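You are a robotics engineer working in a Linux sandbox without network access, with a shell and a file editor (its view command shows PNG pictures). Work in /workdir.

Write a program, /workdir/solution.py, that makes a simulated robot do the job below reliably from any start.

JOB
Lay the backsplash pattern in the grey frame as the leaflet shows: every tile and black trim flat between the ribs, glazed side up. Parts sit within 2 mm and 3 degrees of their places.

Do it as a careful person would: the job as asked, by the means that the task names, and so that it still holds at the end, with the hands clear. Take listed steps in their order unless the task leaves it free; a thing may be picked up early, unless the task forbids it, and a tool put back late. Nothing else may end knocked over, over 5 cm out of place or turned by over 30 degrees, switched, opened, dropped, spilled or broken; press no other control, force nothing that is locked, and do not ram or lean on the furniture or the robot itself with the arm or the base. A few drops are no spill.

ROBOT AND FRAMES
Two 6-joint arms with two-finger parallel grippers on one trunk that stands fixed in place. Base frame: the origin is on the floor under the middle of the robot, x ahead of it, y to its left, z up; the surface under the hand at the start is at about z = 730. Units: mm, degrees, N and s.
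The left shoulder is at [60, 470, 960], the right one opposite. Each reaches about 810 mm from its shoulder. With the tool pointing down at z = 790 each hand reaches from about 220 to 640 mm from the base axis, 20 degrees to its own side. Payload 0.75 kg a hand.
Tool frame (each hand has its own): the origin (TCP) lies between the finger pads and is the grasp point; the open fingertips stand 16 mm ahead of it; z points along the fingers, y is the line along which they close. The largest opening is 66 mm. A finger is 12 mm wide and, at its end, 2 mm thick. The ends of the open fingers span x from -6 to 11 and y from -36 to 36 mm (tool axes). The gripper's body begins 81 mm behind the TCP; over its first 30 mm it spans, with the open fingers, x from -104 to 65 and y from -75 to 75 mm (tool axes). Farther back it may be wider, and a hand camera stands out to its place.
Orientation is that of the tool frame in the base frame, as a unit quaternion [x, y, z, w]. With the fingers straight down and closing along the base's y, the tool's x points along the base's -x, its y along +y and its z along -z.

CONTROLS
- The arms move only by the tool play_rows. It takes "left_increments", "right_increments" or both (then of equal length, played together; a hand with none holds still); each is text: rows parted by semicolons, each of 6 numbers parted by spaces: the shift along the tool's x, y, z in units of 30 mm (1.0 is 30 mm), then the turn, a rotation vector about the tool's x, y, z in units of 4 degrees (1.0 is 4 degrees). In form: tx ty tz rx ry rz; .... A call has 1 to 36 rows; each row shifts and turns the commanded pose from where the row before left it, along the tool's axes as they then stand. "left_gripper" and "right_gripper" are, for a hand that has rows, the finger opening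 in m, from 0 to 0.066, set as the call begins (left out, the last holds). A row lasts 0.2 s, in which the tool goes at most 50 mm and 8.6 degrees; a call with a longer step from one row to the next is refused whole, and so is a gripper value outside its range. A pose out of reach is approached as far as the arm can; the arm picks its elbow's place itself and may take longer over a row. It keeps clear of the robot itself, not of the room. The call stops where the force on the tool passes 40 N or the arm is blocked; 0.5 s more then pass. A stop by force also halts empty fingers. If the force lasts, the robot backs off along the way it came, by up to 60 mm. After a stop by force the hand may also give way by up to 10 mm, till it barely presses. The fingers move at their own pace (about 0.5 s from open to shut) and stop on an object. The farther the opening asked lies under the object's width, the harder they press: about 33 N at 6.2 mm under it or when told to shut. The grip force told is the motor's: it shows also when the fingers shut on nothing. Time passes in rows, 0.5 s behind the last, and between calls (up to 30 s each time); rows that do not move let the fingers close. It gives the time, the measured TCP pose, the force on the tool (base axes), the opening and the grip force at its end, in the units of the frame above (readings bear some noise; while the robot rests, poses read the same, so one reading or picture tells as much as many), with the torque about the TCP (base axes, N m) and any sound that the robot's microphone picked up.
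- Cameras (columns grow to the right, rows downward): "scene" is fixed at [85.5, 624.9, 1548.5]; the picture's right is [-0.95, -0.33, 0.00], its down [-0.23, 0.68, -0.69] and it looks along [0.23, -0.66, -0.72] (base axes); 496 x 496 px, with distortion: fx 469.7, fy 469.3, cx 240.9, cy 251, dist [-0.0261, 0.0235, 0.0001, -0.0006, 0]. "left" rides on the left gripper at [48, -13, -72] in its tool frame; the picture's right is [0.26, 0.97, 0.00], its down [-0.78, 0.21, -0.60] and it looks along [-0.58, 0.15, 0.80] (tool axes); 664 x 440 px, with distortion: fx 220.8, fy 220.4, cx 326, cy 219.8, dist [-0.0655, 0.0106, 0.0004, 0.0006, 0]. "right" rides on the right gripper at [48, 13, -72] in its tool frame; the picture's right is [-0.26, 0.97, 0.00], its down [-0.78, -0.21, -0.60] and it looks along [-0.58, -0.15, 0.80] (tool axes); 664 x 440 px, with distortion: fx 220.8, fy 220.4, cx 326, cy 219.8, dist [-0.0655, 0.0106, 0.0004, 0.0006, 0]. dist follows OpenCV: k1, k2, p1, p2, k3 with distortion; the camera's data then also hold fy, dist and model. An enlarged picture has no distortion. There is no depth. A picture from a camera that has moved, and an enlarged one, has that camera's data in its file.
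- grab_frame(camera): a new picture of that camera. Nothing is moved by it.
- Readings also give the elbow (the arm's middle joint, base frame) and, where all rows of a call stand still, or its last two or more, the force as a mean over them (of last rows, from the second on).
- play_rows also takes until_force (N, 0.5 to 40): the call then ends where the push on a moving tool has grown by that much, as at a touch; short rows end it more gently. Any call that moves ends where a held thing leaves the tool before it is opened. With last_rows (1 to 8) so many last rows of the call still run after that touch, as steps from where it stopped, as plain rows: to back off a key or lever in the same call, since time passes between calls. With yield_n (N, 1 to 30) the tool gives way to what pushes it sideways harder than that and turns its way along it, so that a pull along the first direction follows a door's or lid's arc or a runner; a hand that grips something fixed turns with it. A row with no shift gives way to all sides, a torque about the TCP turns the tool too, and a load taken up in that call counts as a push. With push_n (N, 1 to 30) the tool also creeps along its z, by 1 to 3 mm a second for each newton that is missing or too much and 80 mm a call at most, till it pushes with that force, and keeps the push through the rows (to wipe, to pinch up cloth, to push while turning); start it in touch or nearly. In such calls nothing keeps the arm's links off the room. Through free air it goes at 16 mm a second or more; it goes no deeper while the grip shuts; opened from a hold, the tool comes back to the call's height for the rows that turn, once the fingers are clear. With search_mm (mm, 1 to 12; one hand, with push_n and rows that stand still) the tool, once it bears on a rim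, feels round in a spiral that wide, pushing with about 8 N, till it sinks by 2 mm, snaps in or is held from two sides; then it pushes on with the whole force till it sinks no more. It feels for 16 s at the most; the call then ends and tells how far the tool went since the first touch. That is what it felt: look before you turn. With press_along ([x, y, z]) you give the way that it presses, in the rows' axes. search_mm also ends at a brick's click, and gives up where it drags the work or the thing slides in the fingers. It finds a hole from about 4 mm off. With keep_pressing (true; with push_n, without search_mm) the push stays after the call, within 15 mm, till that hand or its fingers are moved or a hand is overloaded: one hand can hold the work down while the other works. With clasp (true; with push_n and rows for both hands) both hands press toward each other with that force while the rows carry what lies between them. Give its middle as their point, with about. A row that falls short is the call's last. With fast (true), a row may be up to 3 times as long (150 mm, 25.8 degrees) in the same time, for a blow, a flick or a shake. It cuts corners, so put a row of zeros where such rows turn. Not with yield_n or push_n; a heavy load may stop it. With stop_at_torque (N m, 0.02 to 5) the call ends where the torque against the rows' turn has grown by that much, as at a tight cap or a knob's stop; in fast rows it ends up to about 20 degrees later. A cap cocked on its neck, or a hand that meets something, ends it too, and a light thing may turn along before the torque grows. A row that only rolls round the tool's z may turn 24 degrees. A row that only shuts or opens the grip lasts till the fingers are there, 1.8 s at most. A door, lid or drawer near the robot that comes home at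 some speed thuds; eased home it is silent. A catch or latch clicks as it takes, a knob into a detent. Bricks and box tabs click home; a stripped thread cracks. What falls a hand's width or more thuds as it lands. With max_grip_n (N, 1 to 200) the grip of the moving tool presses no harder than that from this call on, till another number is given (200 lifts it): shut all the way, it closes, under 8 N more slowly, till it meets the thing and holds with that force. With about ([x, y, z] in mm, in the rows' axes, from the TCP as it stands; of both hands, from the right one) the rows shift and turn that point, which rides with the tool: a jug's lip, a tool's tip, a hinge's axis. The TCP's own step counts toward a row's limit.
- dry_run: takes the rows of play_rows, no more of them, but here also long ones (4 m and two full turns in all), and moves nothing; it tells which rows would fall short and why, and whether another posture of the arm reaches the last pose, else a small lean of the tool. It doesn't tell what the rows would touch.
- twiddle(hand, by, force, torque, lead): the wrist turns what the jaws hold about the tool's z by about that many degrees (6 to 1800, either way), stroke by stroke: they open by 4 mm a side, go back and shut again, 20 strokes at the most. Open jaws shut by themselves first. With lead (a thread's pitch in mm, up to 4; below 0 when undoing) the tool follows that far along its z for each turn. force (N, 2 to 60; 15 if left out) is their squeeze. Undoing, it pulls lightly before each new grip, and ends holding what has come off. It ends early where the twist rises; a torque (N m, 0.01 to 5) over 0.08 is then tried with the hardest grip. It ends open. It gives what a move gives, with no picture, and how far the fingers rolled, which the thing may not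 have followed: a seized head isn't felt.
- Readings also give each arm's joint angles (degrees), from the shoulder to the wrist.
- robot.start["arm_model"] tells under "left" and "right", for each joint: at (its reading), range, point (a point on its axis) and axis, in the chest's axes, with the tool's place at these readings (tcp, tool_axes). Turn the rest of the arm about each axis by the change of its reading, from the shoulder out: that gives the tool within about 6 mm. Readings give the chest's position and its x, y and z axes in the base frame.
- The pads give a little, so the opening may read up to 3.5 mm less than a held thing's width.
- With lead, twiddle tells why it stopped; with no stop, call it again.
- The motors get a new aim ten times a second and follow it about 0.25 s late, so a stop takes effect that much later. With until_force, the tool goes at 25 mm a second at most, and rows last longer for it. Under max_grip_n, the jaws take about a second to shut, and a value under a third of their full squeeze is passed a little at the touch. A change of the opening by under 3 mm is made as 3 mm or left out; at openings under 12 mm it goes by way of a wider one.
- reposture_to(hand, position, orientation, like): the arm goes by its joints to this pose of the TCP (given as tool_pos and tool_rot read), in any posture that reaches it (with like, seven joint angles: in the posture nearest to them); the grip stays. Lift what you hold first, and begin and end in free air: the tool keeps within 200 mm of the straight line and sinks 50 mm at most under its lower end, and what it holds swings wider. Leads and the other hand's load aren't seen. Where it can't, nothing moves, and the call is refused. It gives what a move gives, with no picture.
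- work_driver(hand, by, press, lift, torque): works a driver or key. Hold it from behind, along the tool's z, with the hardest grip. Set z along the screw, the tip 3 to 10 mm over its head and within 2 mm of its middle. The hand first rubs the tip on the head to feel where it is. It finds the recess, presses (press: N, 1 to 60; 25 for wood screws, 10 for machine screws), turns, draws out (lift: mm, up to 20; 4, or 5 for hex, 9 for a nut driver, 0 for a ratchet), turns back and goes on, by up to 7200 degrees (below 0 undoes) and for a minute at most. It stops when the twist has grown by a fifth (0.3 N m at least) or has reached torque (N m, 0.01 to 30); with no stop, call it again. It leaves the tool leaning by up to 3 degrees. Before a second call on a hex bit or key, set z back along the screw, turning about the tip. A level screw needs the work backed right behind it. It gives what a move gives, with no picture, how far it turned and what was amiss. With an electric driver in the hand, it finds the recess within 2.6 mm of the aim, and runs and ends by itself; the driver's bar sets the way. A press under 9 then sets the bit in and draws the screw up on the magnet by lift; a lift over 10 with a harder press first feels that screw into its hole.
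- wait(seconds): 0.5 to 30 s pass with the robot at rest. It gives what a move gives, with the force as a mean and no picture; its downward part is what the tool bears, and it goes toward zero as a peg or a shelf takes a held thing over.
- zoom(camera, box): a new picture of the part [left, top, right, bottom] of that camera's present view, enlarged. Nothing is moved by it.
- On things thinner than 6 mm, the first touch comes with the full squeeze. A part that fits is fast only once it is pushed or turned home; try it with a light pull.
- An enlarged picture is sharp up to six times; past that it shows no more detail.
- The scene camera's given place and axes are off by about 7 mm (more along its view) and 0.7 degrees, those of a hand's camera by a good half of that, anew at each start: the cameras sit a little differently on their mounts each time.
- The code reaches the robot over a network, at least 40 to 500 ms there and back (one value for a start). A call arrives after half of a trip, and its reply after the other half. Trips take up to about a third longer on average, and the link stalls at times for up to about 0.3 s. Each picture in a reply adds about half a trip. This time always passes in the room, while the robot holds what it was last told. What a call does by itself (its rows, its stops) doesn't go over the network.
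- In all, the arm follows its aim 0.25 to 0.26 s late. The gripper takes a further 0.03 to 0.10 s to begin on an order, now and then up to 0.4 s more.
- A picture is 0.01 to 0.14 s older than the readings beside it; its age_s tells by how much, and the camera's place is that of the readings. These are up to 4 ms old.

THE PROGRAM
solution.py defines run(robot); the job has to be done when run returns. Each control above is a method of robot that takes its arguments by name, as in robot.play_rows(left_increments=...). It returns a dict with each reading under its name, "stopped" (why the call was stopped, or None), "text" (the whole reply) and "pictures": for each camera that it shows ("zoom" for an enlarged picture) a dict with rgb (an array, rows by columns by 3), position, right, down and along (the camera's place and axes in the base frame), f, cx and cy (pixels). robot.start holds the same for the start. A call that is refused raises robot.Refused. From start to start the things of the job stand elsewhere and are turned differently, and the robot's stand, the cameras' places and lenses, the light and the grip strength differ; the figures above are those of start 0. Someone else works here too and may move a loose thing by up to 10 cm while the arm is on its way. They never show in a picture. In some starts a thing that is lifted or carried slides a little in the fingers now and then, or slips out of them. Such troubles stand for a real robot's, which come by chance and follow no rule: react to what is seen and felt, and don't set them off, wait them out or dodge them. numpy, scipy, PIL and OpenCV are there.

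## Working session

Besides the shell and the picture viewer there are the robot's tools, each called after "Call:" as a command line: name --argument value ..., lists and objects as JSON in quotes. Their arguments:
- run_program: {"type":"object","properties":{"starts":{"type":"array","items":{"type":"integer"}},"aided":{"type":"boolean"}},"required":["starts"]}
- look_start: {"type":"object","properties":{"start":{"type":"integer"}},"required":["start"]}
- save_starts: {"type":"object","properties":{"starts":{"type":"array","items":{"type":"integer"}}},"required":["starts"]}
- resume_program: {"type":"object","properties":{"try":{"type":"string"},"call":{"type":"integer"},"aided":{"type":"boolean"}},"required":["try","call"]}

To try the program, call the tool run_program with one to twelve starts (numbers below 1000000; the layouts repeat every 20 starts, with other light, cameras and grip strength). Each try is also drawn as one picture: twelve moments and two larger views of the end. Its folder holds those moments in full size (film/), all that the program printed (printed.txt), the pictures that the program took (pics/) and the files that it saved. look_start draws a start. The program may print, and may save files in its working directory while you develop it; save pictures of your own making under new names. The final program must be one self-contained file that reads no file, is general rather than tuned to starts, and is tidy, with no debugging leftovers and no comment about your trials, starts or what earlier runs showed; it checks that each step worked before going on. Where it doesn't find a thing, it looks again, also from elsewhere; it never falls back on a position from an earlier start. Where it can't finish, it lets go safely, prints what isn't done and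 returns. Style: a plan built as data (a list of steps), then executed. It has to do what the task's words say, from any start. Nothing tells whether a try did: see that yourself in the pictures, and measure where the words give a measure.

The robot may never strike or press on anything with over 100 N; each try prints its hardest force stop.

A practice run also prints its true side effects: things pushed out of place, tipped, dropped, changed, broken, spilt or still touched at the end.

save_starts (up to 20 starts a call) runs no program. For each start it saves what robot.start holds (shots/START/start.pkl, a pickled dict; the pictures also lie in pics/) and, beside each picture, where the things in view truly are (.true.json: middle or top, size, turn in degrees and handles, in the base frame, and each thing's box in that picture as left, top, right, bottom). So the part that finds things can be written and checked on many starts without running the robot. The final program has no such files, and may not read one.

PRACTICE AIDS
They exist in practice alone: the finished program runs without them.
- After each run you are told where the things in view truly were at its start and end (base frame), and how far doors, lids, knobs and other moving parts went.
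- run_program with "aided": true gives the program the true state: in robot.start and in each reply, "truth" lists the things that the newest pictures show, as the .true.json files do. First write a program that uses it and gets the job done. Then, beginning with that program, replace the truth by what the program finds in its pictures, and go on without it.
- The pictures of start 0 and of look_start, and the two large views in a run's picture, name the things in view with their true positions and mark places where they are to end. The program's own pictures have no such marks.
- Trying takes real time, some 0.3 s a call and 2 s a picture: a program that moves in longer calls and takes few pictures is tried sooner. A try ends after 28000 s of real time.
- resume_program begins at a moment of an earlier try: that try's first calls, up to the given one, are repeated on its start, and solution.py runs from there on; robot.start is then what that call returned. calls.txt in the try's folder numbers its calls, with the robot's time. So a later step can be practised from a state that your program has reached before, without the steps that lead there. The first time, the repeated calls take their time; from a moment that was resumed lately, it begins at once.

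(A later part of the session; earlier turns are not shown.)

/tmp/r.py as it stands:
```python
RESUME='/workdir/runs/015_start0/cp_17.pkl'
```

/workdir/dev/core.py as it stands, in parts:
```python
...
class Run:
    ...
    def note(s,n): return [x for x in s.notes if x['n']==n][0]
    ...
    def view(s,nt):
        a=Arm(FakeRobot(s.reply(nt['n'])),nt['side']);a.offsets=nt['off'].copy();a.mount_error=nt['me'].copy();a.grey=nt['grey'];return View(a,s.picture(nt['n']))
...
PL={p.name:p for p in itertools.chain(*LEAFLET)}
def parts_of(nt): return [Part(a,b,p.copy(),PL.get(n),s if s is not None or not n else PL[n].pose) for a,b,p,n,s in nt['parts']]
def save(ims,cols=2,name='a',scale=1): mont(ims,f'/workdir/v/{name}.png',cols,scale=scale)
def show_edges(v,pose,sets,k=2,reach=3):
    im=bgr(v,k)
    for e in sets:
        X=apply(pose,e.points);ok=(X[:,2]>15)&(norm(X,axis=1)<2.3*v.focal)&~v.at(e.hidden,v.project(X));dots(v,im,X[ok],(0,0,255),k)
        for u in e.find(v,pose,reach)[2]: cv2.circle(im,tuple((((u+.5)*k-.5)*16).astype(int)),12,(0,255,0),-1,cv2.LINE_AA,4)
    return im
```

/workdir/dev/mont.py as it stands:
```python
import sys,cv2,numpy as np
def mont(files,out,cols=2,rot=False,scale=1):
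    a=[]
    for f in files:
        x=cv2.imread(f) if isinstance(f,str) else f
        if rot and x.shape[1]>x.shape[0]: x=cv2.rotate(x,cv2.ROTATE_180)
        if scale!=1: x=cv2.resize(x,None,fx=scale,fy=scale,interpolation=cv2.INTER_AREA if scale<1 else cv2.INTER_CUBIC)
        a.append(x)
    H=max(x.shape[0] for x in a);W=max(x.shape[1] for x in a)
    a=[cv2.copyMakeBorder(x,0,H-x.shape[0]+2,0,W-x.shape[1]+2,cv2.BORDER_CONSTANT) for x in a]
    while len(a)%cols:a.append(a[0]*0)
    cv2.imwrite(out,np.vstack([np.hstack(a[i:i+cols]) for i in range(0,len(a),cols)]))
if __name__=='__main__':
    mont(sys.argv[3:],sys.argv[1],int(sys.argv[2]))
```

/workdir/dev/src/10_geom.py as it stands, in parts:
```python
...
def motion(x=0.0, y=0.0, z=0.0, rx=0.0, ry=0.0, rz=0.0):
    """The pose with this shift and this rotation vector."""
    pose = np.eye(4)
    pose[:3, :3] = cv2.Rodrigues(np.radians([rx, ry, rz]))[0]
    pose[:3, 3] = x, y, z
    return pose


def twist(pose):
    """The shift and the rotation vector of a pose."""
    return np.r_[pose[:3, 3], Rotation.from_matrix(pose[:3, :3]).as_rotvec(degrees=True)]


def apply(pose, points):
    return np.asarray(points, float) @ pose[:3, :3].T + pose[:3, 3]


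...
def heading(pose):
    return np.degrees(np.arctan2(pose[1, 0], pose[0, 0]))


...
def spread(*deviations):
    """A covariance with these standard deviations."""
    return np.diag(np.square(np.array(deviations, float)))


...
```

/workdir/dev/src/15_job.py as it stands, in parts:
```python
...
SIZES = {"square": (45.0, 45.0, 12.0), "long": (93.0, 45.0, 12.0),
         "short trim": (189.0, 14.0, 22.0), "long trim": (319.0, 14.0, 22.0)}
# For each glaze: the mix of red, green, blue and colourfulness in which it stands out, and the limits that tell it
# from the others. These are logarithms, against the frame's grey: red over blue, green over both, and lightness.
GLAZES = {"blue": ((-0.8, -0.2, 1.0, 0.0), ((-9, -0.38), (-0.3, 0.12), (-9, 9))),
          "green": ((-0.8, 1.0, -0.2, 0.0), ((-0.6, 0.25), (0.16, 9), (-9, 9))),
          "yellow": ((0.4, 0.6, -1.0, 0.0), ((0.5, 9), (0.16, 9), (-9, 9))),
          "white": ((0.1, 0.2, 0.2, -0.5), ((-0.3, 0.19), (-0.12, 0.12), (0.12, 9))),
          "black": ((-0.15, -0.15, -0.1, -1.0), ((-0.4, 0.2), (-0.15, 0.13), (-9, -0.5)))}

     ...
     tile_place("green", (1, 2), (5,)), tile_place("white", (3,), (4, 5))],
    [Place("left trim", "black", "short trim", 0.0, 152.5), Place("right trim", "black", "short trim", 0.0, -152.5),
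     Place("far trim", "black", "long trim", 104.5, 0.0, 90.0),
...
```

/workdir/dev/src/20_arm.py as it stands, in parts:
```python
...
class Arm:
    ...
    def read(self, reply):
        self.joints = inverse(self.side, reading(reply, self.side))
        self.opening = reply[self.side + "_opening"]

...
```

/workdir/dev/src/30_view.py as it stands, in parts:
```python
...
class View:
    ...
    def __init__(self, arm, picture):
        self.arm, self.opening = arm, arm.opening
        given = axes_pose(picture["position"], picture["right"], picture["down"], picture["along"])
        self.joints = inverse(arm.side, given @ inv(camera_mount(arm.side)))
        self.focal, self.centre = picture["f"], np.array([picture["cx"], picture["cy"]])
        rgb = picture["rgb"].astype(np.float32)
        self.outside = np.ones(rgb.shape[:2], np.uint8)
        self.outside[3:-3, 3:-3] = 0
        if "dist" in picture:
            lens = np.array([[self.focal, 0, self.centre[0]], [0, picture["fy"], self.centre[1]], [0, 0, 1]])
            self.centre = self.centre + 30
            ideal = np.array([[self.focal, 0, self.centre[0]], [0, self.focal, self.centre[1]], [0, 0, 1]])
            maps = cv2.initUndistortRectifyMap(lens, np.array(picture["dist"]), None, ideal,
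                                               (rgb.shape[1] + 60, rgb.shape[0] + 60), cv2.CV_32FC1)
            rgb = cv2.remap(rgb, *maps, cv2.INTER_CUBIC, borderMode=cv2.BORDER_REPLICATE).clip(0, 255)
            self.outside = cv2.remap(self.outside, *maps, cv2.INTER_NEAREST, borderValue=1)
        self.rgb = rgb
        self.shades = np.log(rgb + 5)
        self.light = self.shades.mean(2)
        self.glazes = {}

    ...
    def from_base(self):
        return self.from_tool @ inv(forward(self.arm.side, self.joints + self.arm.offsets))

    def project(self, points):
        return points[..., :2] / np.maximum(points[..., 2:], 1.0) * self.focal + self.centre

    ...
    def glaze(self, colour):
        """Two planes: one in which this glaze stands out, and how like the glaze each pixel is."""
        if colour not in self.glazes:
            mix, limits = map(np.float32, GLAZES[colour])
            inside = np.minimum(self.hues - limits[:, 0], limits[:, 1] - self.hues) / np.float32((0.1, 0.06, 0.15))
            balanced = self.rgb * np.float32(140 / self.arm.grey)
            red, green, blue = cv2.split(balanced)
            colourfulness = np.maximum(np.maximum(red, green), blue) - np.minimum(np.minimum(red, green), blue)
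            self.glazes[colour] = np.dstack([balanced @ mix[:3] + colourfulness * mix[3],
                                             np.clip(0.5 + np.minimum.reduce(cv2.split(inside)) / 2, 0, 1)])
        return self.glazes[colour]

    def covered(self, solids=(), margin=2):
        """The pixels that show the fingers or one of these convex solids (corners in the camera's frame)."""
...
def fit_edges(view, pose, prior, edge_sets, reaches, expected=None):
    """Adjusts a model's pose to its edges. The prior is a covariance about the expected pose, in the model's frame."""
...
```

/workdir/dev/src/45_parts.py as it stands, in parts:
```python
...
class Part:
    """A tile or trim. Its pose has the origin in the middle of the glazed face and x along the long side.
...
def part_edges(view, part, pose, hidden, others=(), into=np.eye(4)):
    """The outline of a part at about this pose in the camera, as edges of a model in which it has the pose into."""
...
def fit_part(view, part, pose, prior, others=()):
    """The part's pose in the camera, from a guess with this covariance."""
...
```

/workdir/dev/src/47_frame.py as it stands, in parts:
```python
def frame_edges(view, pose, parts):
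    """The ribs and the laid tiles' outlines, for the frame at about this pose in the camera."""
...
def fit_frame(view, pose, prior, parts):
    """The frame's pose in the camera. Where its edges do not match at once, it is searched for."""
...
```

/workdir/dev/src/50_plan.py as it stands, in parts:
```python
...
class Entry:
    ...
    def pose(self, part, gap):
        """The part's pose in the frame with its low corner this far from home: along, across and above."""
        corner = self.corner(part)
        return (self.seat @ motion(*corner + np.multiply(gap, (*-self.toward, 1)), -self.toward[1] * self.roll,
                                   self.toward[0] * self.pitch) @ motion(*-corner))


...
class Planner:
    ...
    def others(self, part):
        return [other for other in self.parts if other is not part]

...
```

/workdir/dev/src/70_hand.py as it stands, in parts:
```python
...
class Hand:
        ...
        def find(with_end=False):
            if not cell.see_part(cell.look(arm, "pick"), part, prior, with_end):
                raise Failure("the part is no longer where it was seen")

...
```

View /workdir/v/a.png

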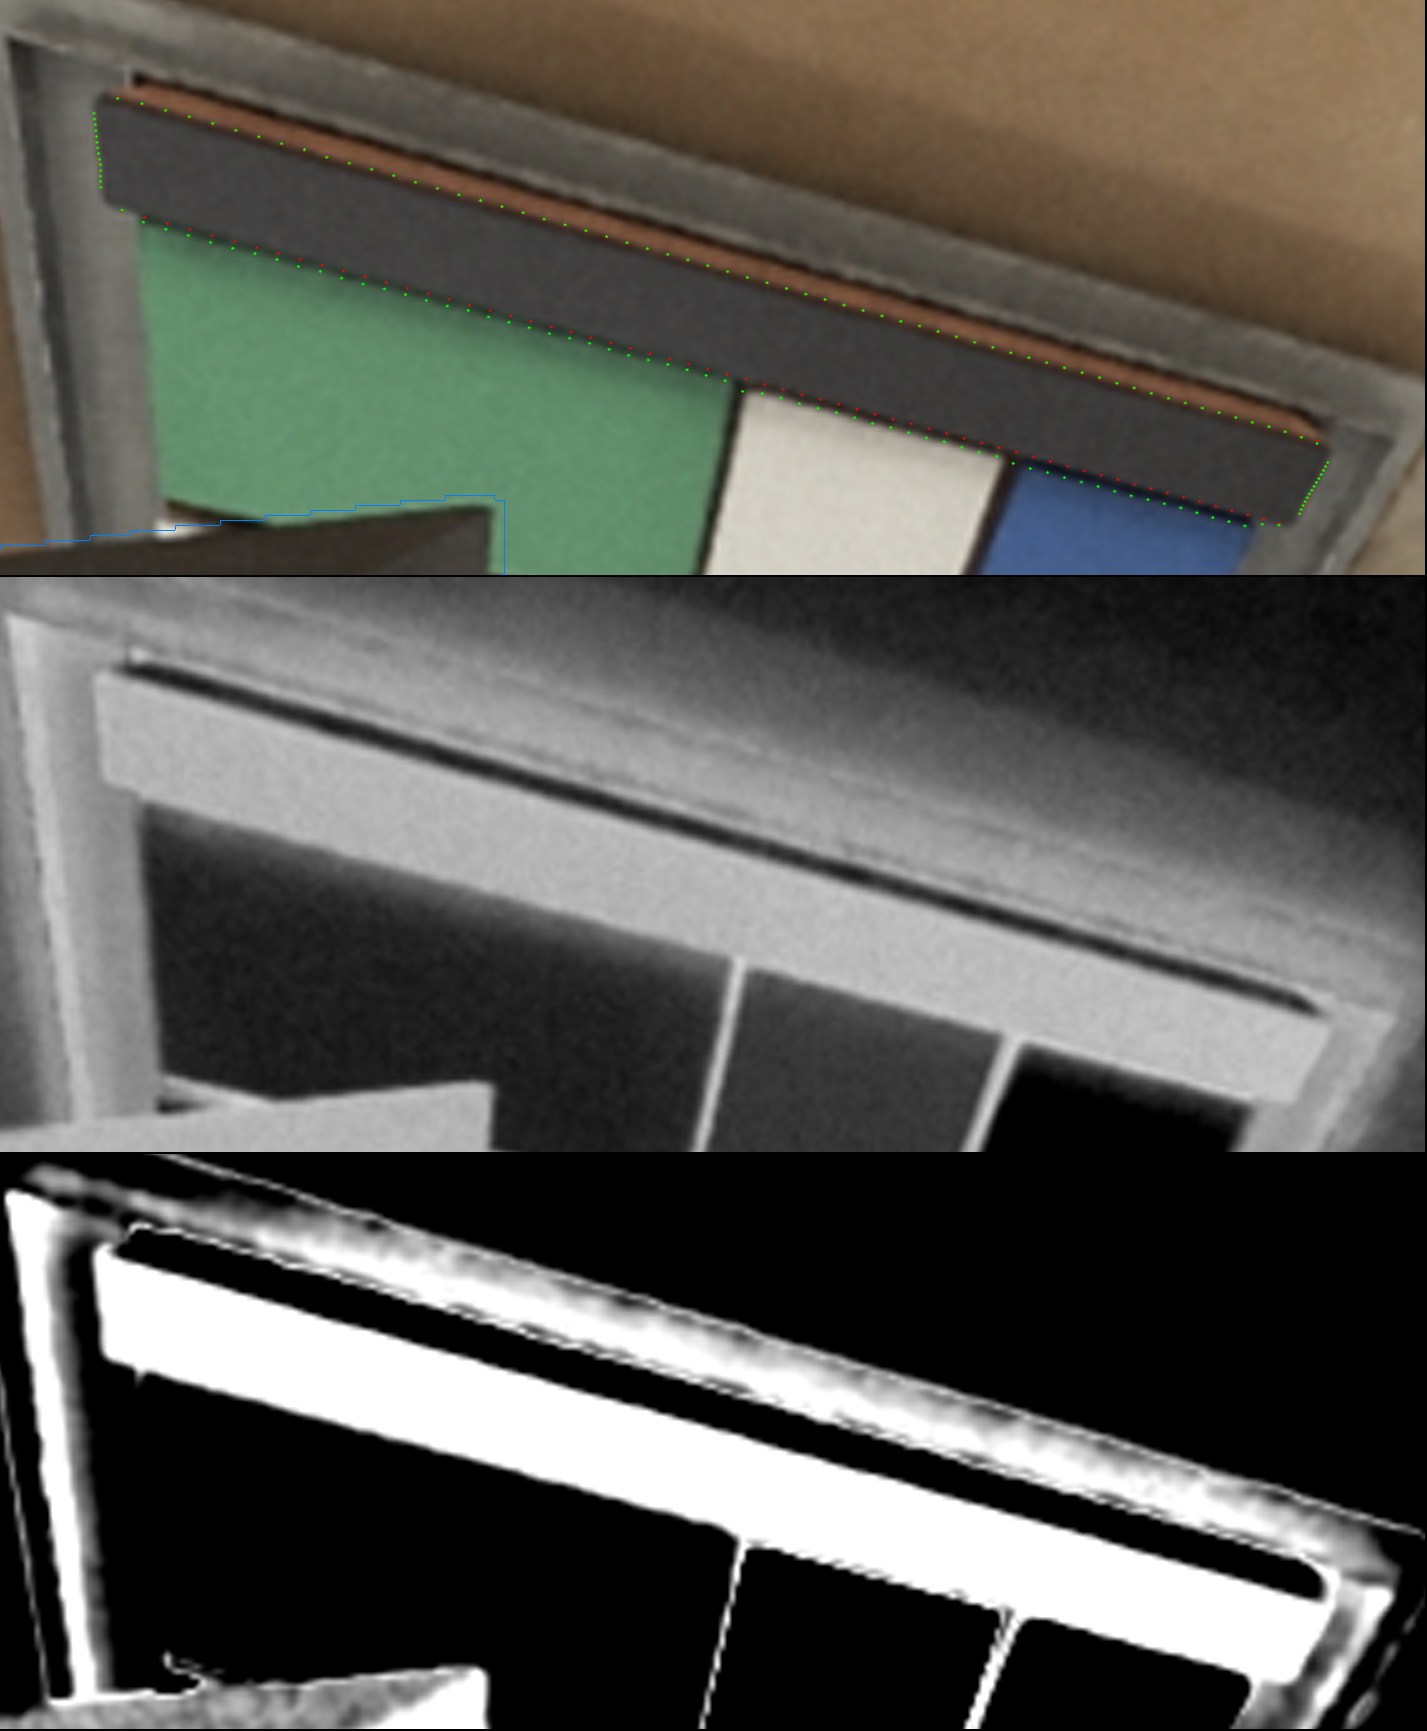

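```bash
cd /workdir/dev; cat > q23.py <<'E'
from core import *
for run,st,lo in((16,0,536),(15,16,541),(15,0,536)):
  r=Run(run,st);k=0
  for nt in r.notes:
    if nt['n']<=lo or nt['tag']!='pick': continue
    k+=1
    if k>12: break
    v=r.view(nt);parts=parts_of(nt);pose=v.from_base@nt['frame'];tip=v.arm.pose[:3,3]
    p=min((p for p in parts if p.is_trim and not p.place),key=lambda p:np.abs(apply(inv(p.pose),tip))[1]+.1*norm(p.pose[:2,3]-tip[:2]))
    F=fit_frame(v,pose,spread(2,2,2,.4,.4,.4),parts)
    Fb=inv(v.from_base)@F.pose
    rel=twist(inv(nt['frame'])@p.pose);z=10 if rel[2]<16 else 22 if rel[2]<29 else 34
    home=F.pose@motion(rel[0],rel[1],z,rz=heading(inv(nt['frame'])@p.pose))
    f=fit_part(v,p,home,spread(6,6,.01,.01,.01,2));g=fit_part(v,p,f.pose,spread(6,6,5,.01,.01,2))
    e=part_edges(v,p,f.pose,v.covered());_,P,U,N=e.find(v,f.pose,3);X=apply(f.pose,P);d=((U-v.project(X))*N).sum(1)
    out=[]
    for sg in(1,-1):
        m=(P[:,1]*sg>5)&(abs(P[:,0])<92.5)
        if m.sum(): out.append(f"{'face' if P[m,2].mean()<-2.6 else 'sil'} {np.median(d[m]):.2f}px")
    print(run,st,nt['n'],nt['side'],'frame',F.agreeing,F.visible,'dz at part',(inv(v.from_base)@home)[2,3].round(1)-nt['frame'][2,3].round(1)-z,'z',z,'free z',twist(inv(f.pose)@g.pose)[2].round(1),out,f.agreeing,f.visible,'eye',inv(f.pose)[:3,3].round())
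E
python3 q23.py | sed 's/\([0-9]\.[0-9]\)[0-9]\{6,\}/\1/g'
```

```text
16 0 538 left frame 770 776 dz at part 0.0 z 34 free z 0.0 ['face 0.01px'] 62 152 eye [-110.  -24.  138.]
16 0 545 right frame 318 606 dz at part -0.6 z 10 free z -1.4 ['face -0.19px', 'sil -0.18px'] 150 152 eye [-123.   13.  124.]
16 0 547 right frame 234 517 dz at part -0.7 z 10 free z -0.9 ['face -0.13px', 'sil -0.12px'] 152 152 eye [-103.   14.  103.]
16 0 549 right frame 148 412 dz at part -0.7 z 10 free z -1.0 ['face -0.11px', 'sil -0.07px'] 138 152 eye [-102.   15.   83.]
16 0 596 right frame 325 606 dz at part -0.1 z 10 free z -1.7 ['face -0.20px', 'sil -0.16px'] 138 152 eye [-116.   13.  124.]
16 0 598 right frame 216 485 dz at part -0.1 z 10 free z -1.3 ['face -0.25px', 'sil -0.21px'] 138 152 eye [-101.   13.  101.]
16 0 600 right frame 132 389 dz at part 0.6 z 10 free z -1.7 ['face -0.30px', 'sil -0.38px'] 134 152 eye [-100.   13.   81.]
16 0 656 left frame 256 476 dz at part 2.8 z 22 free z 2.1 ['sil 0.49px', 'face 0.08px'] 110 128 eye [-46. -20. 118.]
16 0 658 left frame 247 437 dz at part 3.0 z 22 free z 1.3 ['sil 0.28px', 'face 0.11px'] 120 121 eye [-39. -22. 103.]
16 0 680 left frame 429 629 dz at part 1.3 z 22 free z -2.1 ['sil -0.23px', 'face -0.07px'] 88 125 eye [-42. -13. 126.]
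16 0 682 left frame 321 542 dz at part 1.7 z 22 free z -1.6 ['sil -0.32px', 'face -0.11px'] 99 119 eye [-39. -14. 105.]
16 0 704 left frame 395 600 dz at part 1.5 z 22 free z -3.0 ['sil -0.36px', 'face -0.08px'] 84 125 eye [-40. -13. 124.]
15 16 544 right frame 130 431 dz at part 4.5 z 10 free z -7.4 ['sil -0.40px', 'sil -0.18px'] 132 152 eye [-106.    3.  127.]
15 16 546 right frame 88 339 dz at part -2.7 z 10 free z -0.2 ['face -0.05px', 'sil -0.01px'] 120 120 eye [-42.  13. 117.]
15 16 548 right frame 47 280 dz at part -7.5 z 10 free z 5.2 ['face 0.97px', 'sil 0.18px'] 94 122 eye [-48.  14.  98.]
15 16 561 left frame 780 788 dz at part -0.2 z 34 free z 1.0 ['sil 0.37px', 'face 0.04px'] 127 152 eye [-109.  -19.  137.]
15 16 563 left frame 619 626 dz at part 0.0 z 34 free z 0.8 ['sil 0.25px', 'face 0.03px'] 104 121 eye [-44. -16. 114.]
15 16 565 left frame 583 599 dz at part -1.4 z 34 free z 0.1 ['sil -0.08px', 'face -0.02px'] 103 119 eye [-45. -14.  97.]
15 16 579 left frame 779 783 dz at part -0.3 z 34 free z -0.2 ['sil 0.35px', 'face 0.04px'] 132 152 eye [-110.  -27.  127.]
15 16 581 left frame 627 631 dz at part 0.0 z 34 free z 1.9 ['sil 0.37px', 'face 0.06px'] 104 121 eye [-44. -26. 109.]
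15 16 583 left frame 577 589 dz at part -0.1 z 34 free z 1.3 ['sil 0.18px', 'face 0.08px'] 109 121 eye [-48. -23.  93.]
15 16 597 left frame 803 817 dz at part -0.2 z 34 free z 1.7 ['sil 0.17px', 'face 0.06px'] 89 124 eye [-110.  -25.  131.]
15 16 599 left frame 645 647 dz at part -0.8 z 34 free z 2.1 ['sil 0.39px', 'face 0.06px'] 107 124 eye [-48. -25. 111.]
15 16 601 left frame 588 595 dz at part -0.4 z 34 free z 1.0 ['sil 0.16px', 'face 0.07px'] 106 121 eye [-48. -24.  95.]
15 0 538 left frame 819 826 dz at part 0.0 z 34 free z 0.0 ['face -0.01px'] 58 152 eye [-109.  -22.  144.]
15 0 543 right frame 245 516 dz at part -0.3 z 10 free z -1.2 ['face -0.21px', 'sil -0.13px'] 150 152 eye [-112.   13.  130.]
15 0 545 right frame 194 444 dz at part 0.2 z 10 free z -1.7 ['face -0.20px', 'sil -0.16px'] 138 152 eye [-91.  14. 108.]
15 0 547 right frame 118 354 dz at part 0.2 z 10 free z -1.8 ['face -0.27px', 'sil -0.19px'] 138 152 eye [-90.  14.  87.]
15 0 561 right frame 307 586 dz at part -0.3 z 10 free z -1.3 ['face -0.19px', 'sil -0.17px'] 140 152 eye [-107.   13.  131.]
15 0 563 right frame 205 456 dz at part -0.7 z 10 free z -1.0 ['face -0.13px', 'sil -0.12px'] 141 152 eye [-90.  14. 108.]
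15 0 565 right frame 105 349 dz at part 0.2 z 10 free z -1.4 ['face -0.30px', 'sil -0.21px'] 138 152 eye [-89.  14.  87.]
15 0 579 right frame 290 574 dz at part -0.2 z 10 free z -1.4 ['face -0.18px', 'sil -0.16px'] 138 152 eye [-105.   14.  131.]
15 0 581 right frame 177 431 dz at part 0.5 z 10 free z -2.0 ['face -0.30px', 'sil -0.25px'] 138 152 eye [-92.  13. 105.]
15 0 583 right frame 113 371 dz at part 0.6 z 10 free z -1.5 ['face -0.23px', 'sil -0.21px'] 138 152 eye [-88.  14.  88.]
15 0 597 right frame 299 580 dz at part -0.2 z 10 free z -1.4 ['face -0.19px', 'sil -0.17px'] 138 152 eye [-105.   12.  130.]
15 0 599 right frame 194 450 dz at part -1.2 z 10 free z -0.4 ['face -0.00px', 'sil -0.01px'] 152 152 eye [-91.  16. 108.]
```

```bash
cd /workdir/dev; cat > q20.py <<'E'
from core import *
ims=[]
for run,st,n in eval(sys.argv[1]):
    r=Run(run,st);nt=r.note(n);v=r.view(nt);parts=parts_of(nt);pose=v.from_base@nt['frame']
    f=fit_edges(v,pose,spread(1,1,1,.2,.2,.2),frame_edges(v,pose,parts),(6,4,3,3,3));print(f.agreeing,f.visible)
    S=frame_edges(v,f.pose,parts);print([(e.find(v,f.pose,3)[0],len(e.find(v,f.pose,3)[1])) for e in S])
    ims.append(show_edges(v,f.pose,S,2)[:760])
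save(ims,1)
E
python3 q20.py "[(16,0,545),(16,0,664)]"; python3 -c "
exec(open('core.py').read())
print([(n['n'],n['tag']) for n in Run(16,0).notes if 653<n['n']<700])"
```

```text
317 602
[(39, 39), (0, 0), (0, 0), (0, 0), (73, 40), (51, 0), (44, 0), (45, 8), (11, 11), (66, 9), (13, 0), (42, 0), (42, 42), (0, 0), (5, 3), (132, 132), (38, 38)]
467 693
[(34, 34), (0, 0), (27, 0), (10, 10), (35, 21), (49, 49), (80, 38), (109, 109), (111, 66), (52, 52), (10, 10), (84, 84), (28, 0), (20, 1), (0, 0), (0, 0), (44, 1)]Traceback (most recent call last):
  File "<string>", line 2, in <module>
    exec(open('core.py').read())
    ~~~~^^^^^^^^^^^^^^^^^^^^^^^^
  File "<string>", line 2, in <module>
    exec(open('core.py').read())
    
NameError: name '__file__' is not defined. Did you mean: '__name__'?
```

View /workdir/v/a.png

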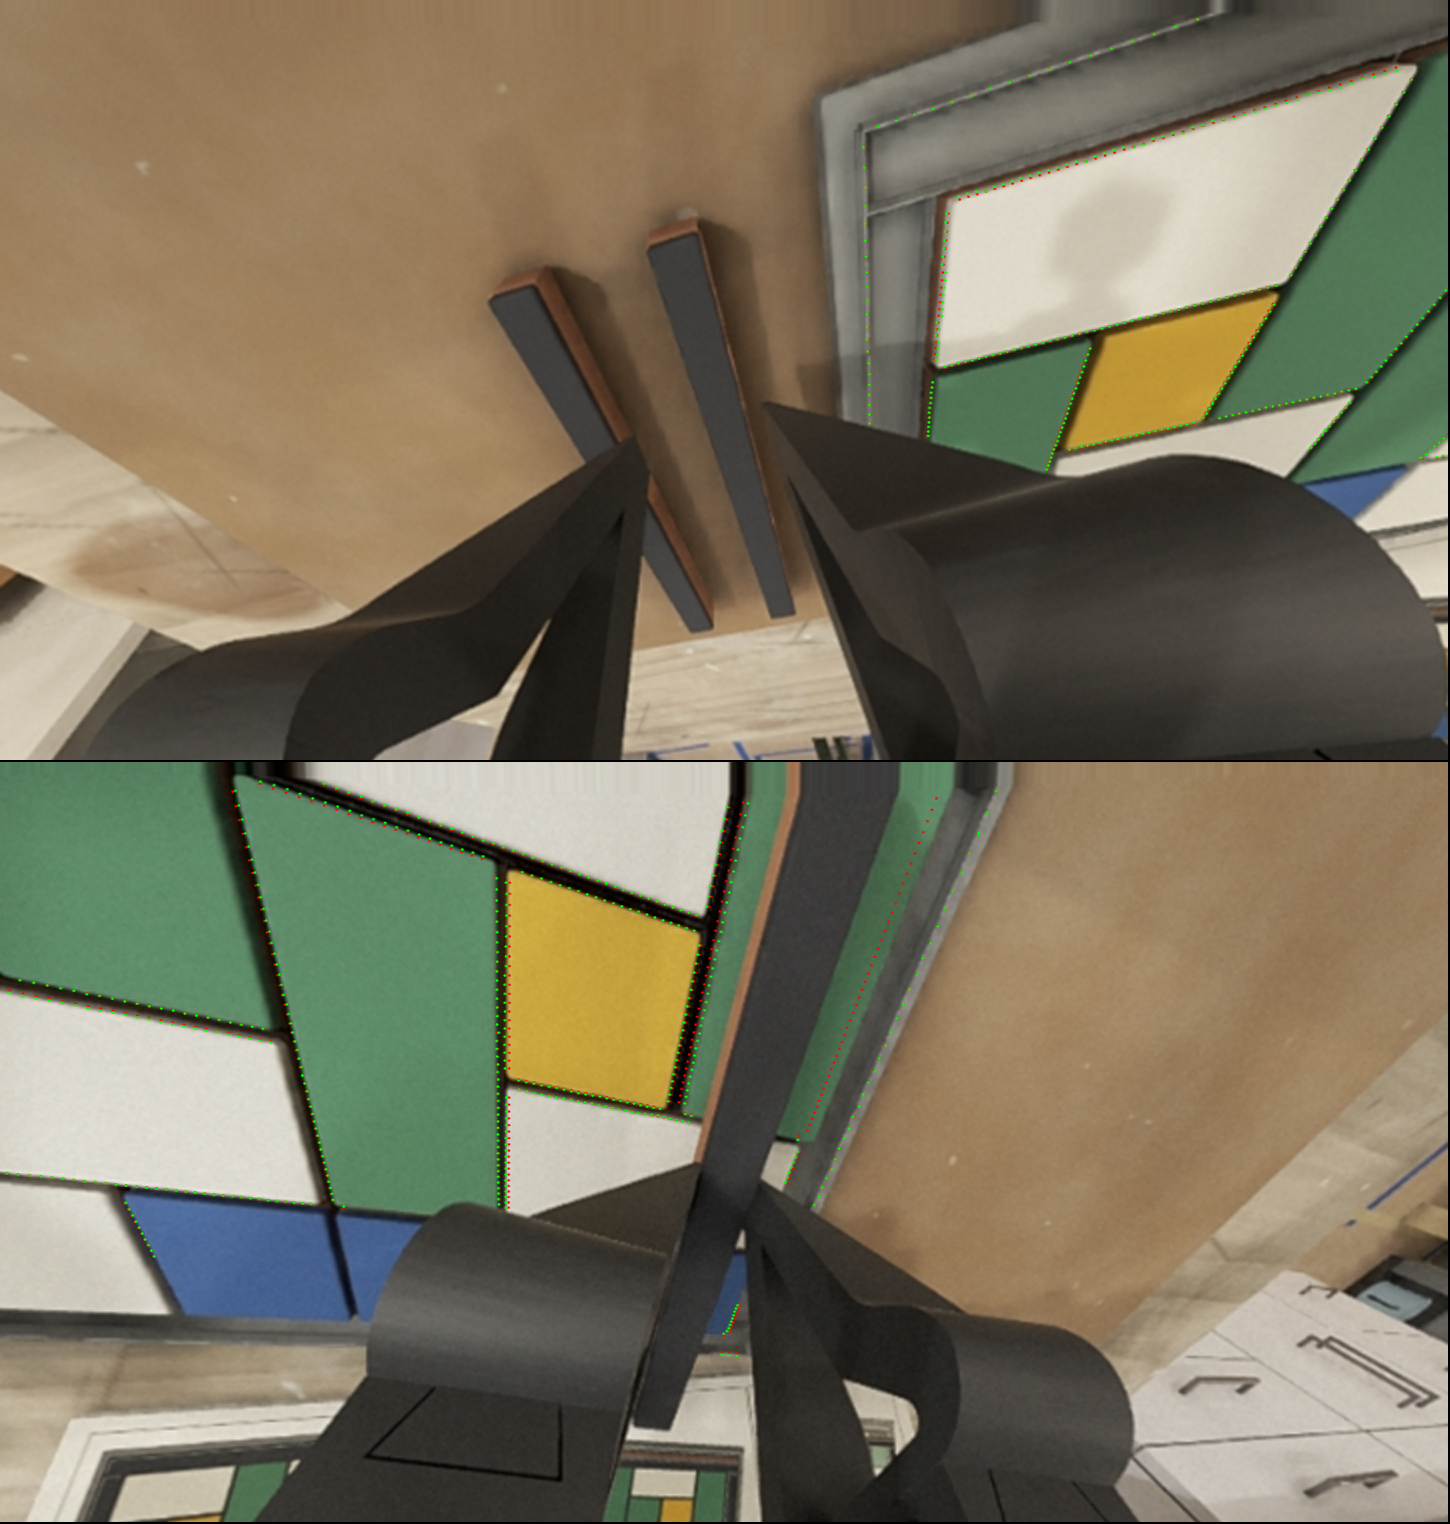

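```bash
cd /workdir/dev; cat > q24.py <<'E'
from core import *
r=Run(16,0);last=None
for i,(n,kw,rep,_) in enumerate(r.log):
    if i<537 or i>735: continue
    t=[x for x in rep.get('truth') or [] if 'tile' in x['name'] and x['centre'][1]>20 and 300<x['centre'][0]<500]
    s=[(x['centre'],x['tilt']) for x in t if x['tilt'] or abs(x['centre'][2]-760)>.6]
    if t and s!=last: print(i,n,s);last=s
for i in list(range(556,570))+list(range(716,729)):
    n,kw,rep,_=r.log[i]
    if n=='play_rows':
        h='left' if 'left_increments' in kw else 'right';print(i,h,len(kw[h+'_increments'].split(';')),np.array(rep[h+'_ft_force']),rep[h+'_opening'],np.array(rep[h+'_tool_pos']))
E
python3 q24.py
```

```text
537 play_rows []
568 play_rows [([357.0, 59.0, 761.0], 3)]
569 play_rows []
648 play_rows [([357.0, 58.0, 765.0], 13)]
650 play_rows [([357.0, 57.0, 767.0], 20)]
651 play_rows [([357.0, 62.0, 762.0], 7)]
671 play_rows []
556 right 2 [ -7.2 -11.3  -0.4] 13.3 [351.6  78.7 811.2]
557 right 3 [-2.3 -4.9  0.9] 13.3 [356.4  78.1 793.8]
558 right 3 [ 2.2  5.1 -5.8] 13.3 [357.6  77.3 798.6]
559 right 1 [-3.5 -7.3  1.1] 13.3 [358.6  79.5 795.8]
560 right 3 [-2.  -3.5  4.1] 13.3 [357.3  79.2 789.2]
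562 right 3 [-3.2 -3.3  3.3] 13.3 [359.4  80.  789.2]
563 right 3 [ -8.9 -13.1   4.8] 13.3 [360.   81.  788.8]
564 right 4 [-10.6 -15.5   6.2] 13.3 [360.7  81.4 788.8]
565 right 4 [ 5.   8.  -2.4] 13.3 [364.   79.4 788.9]
566 right 3 [ -8.3 -13.1   2.1] 13.3 [364.9  79.9 786.1]
567 right 3 [-7.7 -9.2  2. ] 13.3 [364.9  79.9 786.1]
568 right 11 [ 6.8 17.6  5.8] 13.3 [351.2  78.8 790.5]
569 right 21 [10.7 22.4  1.2] 13.8 [361.   77.8 790.2]
716 left 4 [-0.6  1.2  1.5] 13.3 [407.9  93.5 798.3]
717 left 2 [ 5.  -4.4 -5.7] 13.3 [408.1  92.7 805.4]
718 left 2 [-2.8  3.8  2.1] 13.3 [408.4  93.3 799.1]
719 left 2 [ 1.5 -1.1 -6.6] 13.3 [407.1  94.4 805.2]
720 left 2 [-5.2  6.1  1.6] 13.3 [407.1  94.4 797.6]
721 left 3 [-4.3  6.1  4.7] 13.3 [407.7  93.6 790.9]
723 left 3 [-9.2 10.4  4.2] 13.3 [409.3  90.9 789.1]
724 left 3 [-8.7  9.4  5.3] 13.3 [410.2  89.8 789.3]
725 left 2 [-10.6  11.1   6.2] 13.3 [410.9  89.2 789.2]
726 left 3 [-8.4  7.8  5.3] 13.3 [411.   89.2 789.2]
727 left 3 [-5.7  4.8  6.1] 13.3 [411.3  89.  789.2]
728 left 11 [ 6.8 -6.2 -0.8] 13.3 [412.3  93.3 787.4]
```

```bash
cd /workdir/dev; python3 - <<'E'
def sub(f,a,b,n=1):
    s=open(f).read(); assert s.count(a)>=1,(f,a); open(f,'w').write(s.replace(a,b,n))
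f='src/30_view.py'
sub(f,'''            self.outside = cv2.remap(self.outside, *maps, cv2.INTER_NEAREST, borderValue=1)
''','''            self.outside = cv2.remap(self.outside, *maps, cv2.INTER_NEAREST, borderValue=1)
            self.outside[:, :3] = self.outside[:, -3:] = self.outside[:3] = self.outside[-3:] = 1
''')
sub(f,'''            colourfulness = np.maximum(np.maximum(red, green), blue) - np.minimum(np.minimum(red, green), blue)
            self.glazes[colour] = np.dstack([balanced @ mix[:3] + colourfulness * mix[3],
''','''            highest = np.maximum(np.maximum(red, green), blue)
            colourfulness = highest - np.minimum(np.minimum(red, green), blue)
            self.glazes[colour] = np.dstack([balanced @ mix[:3] + colourfulness * (mix[3] + mix[4] / (highest + 20)),
''')
f='src/15_job.py'
s=open(f).read()
for a in ('(-0.8, -0.2, 1.0, 0.0','(-0.8, 1.0, -0.2, 0.0','(0.4, 0.6, -1.0, 0.0','(0.1, 0.2, 0.2, -0.5'): s=s.replace(a+')',a+', 0)')
s=s.replace('(-0.15, -0.15, -0.1, -1.0)','(-0.15, -0.15, -0.1, 0.0, -140)').replace('the mix of red, green, blue and colourfulness in which it stands out, and the limits that tell it\n# from the others. These','the mix of red, green, blue, colourfulness and saturation in which it stands out, and the limits\n# that tell it from the others. These')
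open(f,'w').write(s)
E
cat > q25.py <<'E'
from core import *
r=Run(16,0)
for mix in ((-0.15,-0.15,-0.1,-1.0,0),(-0.15,-0.15,-0.1,0,-140),(-0.15,-0.15,-0.1,0,-200)):
  GLAZES['black']=(mix,GLAZES['black'][1]);print(mix)
  for n in (653,678,702,732):
    nt=r.note(n);v=r.view(nt);parts=parts_of(nt);pose=v.from_base@nt['frame']
    Ff=fit_frame(v,pose,spread(1,1,1,.2,.2,.2),parts);F=Ff.pose
    p=Part('black','short trim',inv(v.from_base)@F@PL['left trim'].pose);home=v.from_base@p.pose
    f=fit_part(v,p,home,spread(3,3,2,.3,.3,1.5))
    e=part_edges(v,p,f.pose,v.covered());_,P,U,N=e.find(v,f.pose,3);X=apply(f.pose,P);d=((U-v.project(X))*N).sum(1)
    out=[np.percentile(d[m],(10,50,90)) for sg in(1,-1) for m in [(P[:,1]*sg>5)&(abs(P[:,0])<92.5)] if m.any()]
    print(n,Ff.agreeing,Ff.visible,twist(inv(home)@f.pose),f.agreeing,f.visible,*out)
E
python3 q25.py; python3 q20.py "[(16,0,545),(16,0,549),(15,16,650),(15,0,629),(15,0,48),(15,0,73)]" | grep -v '\['
```

```text
(-0.15, -0.15, -0.1, -1.0, 0)
653 252 261 [-8.2   0.21  1.51  0.24  0.14 -1.88] 139 152 [0.4 0.8 1.1] [0.05 0.15 0.24]
678 1205 1213 [ 0.66 -0.4  -1.23 -0.02  0.02  0.09] 92 152 [-0.02  0.05  0.12] [1.33 1.71 2.19]
702 1171 1183 [ 0.23 -0.37 -1.23 -0.02  0.03  0.08] 92 152 [-0.08  0.06  0.12] [1.49 1.73 2.24]
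732 1163 1168 [-6.58 -0.56  4.12 -0.03  0.07  0.81] 134 152 [0.02 0.12 0.18] [0.03 0.22 1.42]
(-0.15, -0.15, -0.1, 0, -140)
653 252 261 [-8.09  1.09  0.94  0.02  0.31 -1.85] 152 152 [-0.28  0.05  0.16] [-0.2   0.02  0.15]
678 1205 1213 [ 0.66 -0.9  -1.14 -0.05  0.02  0.07] 141 152 [0.06 0.15 0.23] [0.1  0.55 1.11]
702 1171 1183 [ 0.22 -0.89 -1.16 -0.05  0.03  0.04] 139 152 [0.08 0.16 0.28] [0.23 0.58 1.25]
732 1163 1168 [-6.65 -0.87  4.07  0.04  0.    0.72] 149 152 [-0.35 -0.08  0.05] [-0.53 -0.25  0.11]
(-0.15, -0.15, -0.1, 0, -200)
653 252 261 [-8.31  1.44  0.59 -0.11  0.28 -1.86] 151 152 [-0.41 -0.06  0.04] [-0.28 -0.04  0.08]
678 1205 1213 [ 0.63 -0.94 -1.14 -0.03 -0.01  0.06] 150 152 [-0.02  0.1   0.18] [-0.14  0.2   0.68]
702 1171 1183 [ 0.2  -0.93 -1.16 -0.03  0.01  0.02] 148 152 [0.   0.09 0.19] [-0.15  0.22  0.58]
732 1163 1168 [-6.59 -0.93  4.09  0.06  0.04  0.76] 149 152 [-0.3  -0.14 -0.03] [-0.68 -0.38 -0.03]
303 303
136 138
258 258
156 156
92 100
140 141
```

```bash
cd /workdir/dev; wc -l src/*; cat mk.sh res.sh; cat src/00_head* src/10_geom* src/15_job*
```

```text
   15 src/00_head.py
   72 src/10_geom.py
   57 src/15_job.py
  174 src/20_arm.py
  226 src/30_view.py
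   21 src/40_world.py
  143 src/45_parts.py
  102 src/47_frame.py
  231 src/50_plan.py
  173 src/60_cell.py
  220 src/70_hand.py
   64 src/80_run.py
 1498 total
#!/bin/sh
# dev build: sources + harness + experiment
cd /workdir/dev; cat src/[0-9]*.py dbg.py "$@" > ../solution.py; python3 -c "import ast;ast.parse(open('../solution.py').read())"
#!/bin/sh
# ./res.sh TRY K : build a program that goes on from checkpoint K of that try
cd /workdir/dev; echo "RESUME='/workdir/runs/$1/cp_$2.pkl'" > /tmp/r.py; ./mk.sh /tmp/r.py ${3:-e10.py}; grep "checkpoint $2 " ../runs/$1/printed.txt
"""Lays the leaflet's backsplash pattern in the grey frame, with two arms and their hand cameras.

Units are mm and degrees. Poses are 4 x 4 matrices, in the base frame unless their name says otherwise.
"""
import itertools
from collections import Counter
from dataclasses import dataclass, replace
from functools import cached_property

import cv2
import numpy as np
from numpy.linalg import inv, norm
from scipy.ndimage import gaussian_filter1d
from scipy.spatial.transform import Rotation


# ---------------------------------------------------------------- geometry

def motion(x=0.0, y=0.0, z=0.0, rx=0.0, ry=0.0, rz=0.0):
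    """The pose with this shift and this rotation vector."""
    pose = np.eye(4)
    pose[:3, :3] = cv2.Rodrigues(np.radians([rx, ry, rz]))[0]
    pose[:3, 3] = x, y, z
    return pose


def twist(pose):
    """The shift and the rotation vector of a pose."""
    return np.r_[pose[:3, 3], Rotation.from_matrix(pose[:3, :3]).as_rotvec(degrees=True)]


def apply(pose, points):
    return np.asarray(points, float) @ pose[:3, :3].T + pose[:3, 3]


def shifted(pose, shift):
    result = pose.copy()
    result[:3, 3] += shift
    return result


def raised(pose, height):
    return shifted(pose, (0, 0, height))


def wrap(angle, period=360):
    return (angle + period / 2) % period - period / 2


def heading(pose):
    return np.degrees(np.arctan2(pose[1, 0], pose[0, 0]))


def tilt(pose):
    return np.degrees(np.arccos(min(1.0, abs(pose[2, 2]))))


def first(items):
    return items[0]


def spread(*deviations):
    """A covariance with these standard deviations."""
    return np.diag(np.square(np.array(deviations, float)))


def box_corners(xs, ys, zs):
    return np.array(list(itertools.product(xs, ys, zs)), float)


def sample_lines(lines, step, margin, fewest=2):
    """Evenly spaced points on line segments, and the segments' directions there."""
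    points, directions = [], []
    for start, end in np.array(lines, float):
        length = norm(end - start)
        along = (end - start) / length
        for distance in np.linspace(margin, length - margin, max(fewest, int((length - 2 * margin) / step) + 1)):
            points.append(start + along * distance)
            directions.append(along)
    return np.array(points), np.array(directions)


def rectangle(length, width, z=0.0):
    """The sides of a centred rectangle, anticlockwise from above."""
    corners = [(sx * length / 2, sy * width / 2, z) for sx, sy in ((1, -1), (1, 1), (-1, 1), (-1, -1))]
    return list(zip(corners, corners[1:] + corners[:1]))


# ---------------------------------------------------------------- the job

BOARD_Z, FLOOR_Z = 742.0, 754.0
RIB_HEIGHT, GRID, PLAY = 5.0, 48.0, 1.25
FRAME_SIZE, OUTER_RIBS = (242.0, 338.0), (226.0, 322.0)
SIZES = {"square": (45.0, 45.0, 12.0), "long": (93.0, 45.0, 12.0),
         "short trim": (189.0, 14.0, 22.0), "long trim": (319.0, 14.0, 22.0)}
# For each glaze: the mix of red, green, blue, colourfulness and saturation in which it stands out, and the limits
# that tell it from the others. These are logarithms, against the frame's grey: red over blue, green over both, and lightness.
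GLAZES = {"blue": ((-0.8, -0.2, 1.0, 0.0, 0), ((-9, -0.38), (-0.3, 0.12), (-9, 9))),
          "green": ((-0.8, 1.0, -0.2, 0.0, 0), ((-0.6, 0.25), (0.16, 9), (-9, 9))),
          "yellow": ((0.4, 0.6, -1.0, 0.0, 0), ((0.5, 9), (0.16, 9), (-9, 9))),
          "white": ((0.1, 0.2, 0.2, -0.5, 0), ((-0.3, 0.19), (-0.12, 0.12), (0.12, 9))),
          "black": ((-0.15, -0.15, -0.1, 0.0, -140), ((-0.4, 0.2), (-0.15, 0.13), (-9, -0.5)))}


@dataclass(frozen=True)
class Place:
    """Where a part belongs: its middle and heading in the frame (x away from the robot, y to its left)."""
    name: str
    colour: str
    shape: str
    x: float
    y: float
    yaw: float = 0.0

    @property
    def kind(self):
        return self.colour, self.shape

    @property
    def pose(self):
        return motion(self.x, self.y, SIZES[self.shape][2], rz=self.yaw)


def tile_place(colour, rows, columns):
    """Rows count from the frame's far side, columns from its left."""
    shape = "square" if len(rows) == len(columns) else "long"
    return Place(f"{colour} {shape} tile at row {rows[0] + 1}, column {columns[0] + 1}", colour, shape,
                 (1.5 - np.mean(rows)) * GRID, (2.5 - np.mean(columns)) * GRID, 90.0 * (len(columns) - 1))


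# The leaflet's steps. Within a step the order leaves every tile one free side for a finger.
LEAFLET = [
    [tile_place(colour, (0,), (column,))
     for column, colour in enumerate(("blue", "white", "blue", "blue", "white", "blue"))],
    [tile_place("green", (1, 2), (2,)), tile_place("white", (1,), (0, 1)), tile_place("yellow", (2,), (1,)),
     tile_place("green", (2, 3), (0,)), tile_place("white", (3,), (1, 2))],
    [tile_place("white", (1,), (3, 4)), tile_place("green", (2, 3), (3,)), tile_place("yellow", (2,), (4,)),
     tile_place("green", (1, 2), (5,)), tile_place("white", (3,), (4, 5))],
    [Place("left trim", "black", "short trim", 0.0, 152.5), Place("right trim", "black", "short trim", 0.0, -152.5),
     Place("far trim", "black", "long trim", 104.5, 0.0, 90.0),
     Place("near trim", "black", "long trim", -104.5, 0.0, 90.0)],
]

PLACES = list(itertools.chain(*LEAFLET))
```

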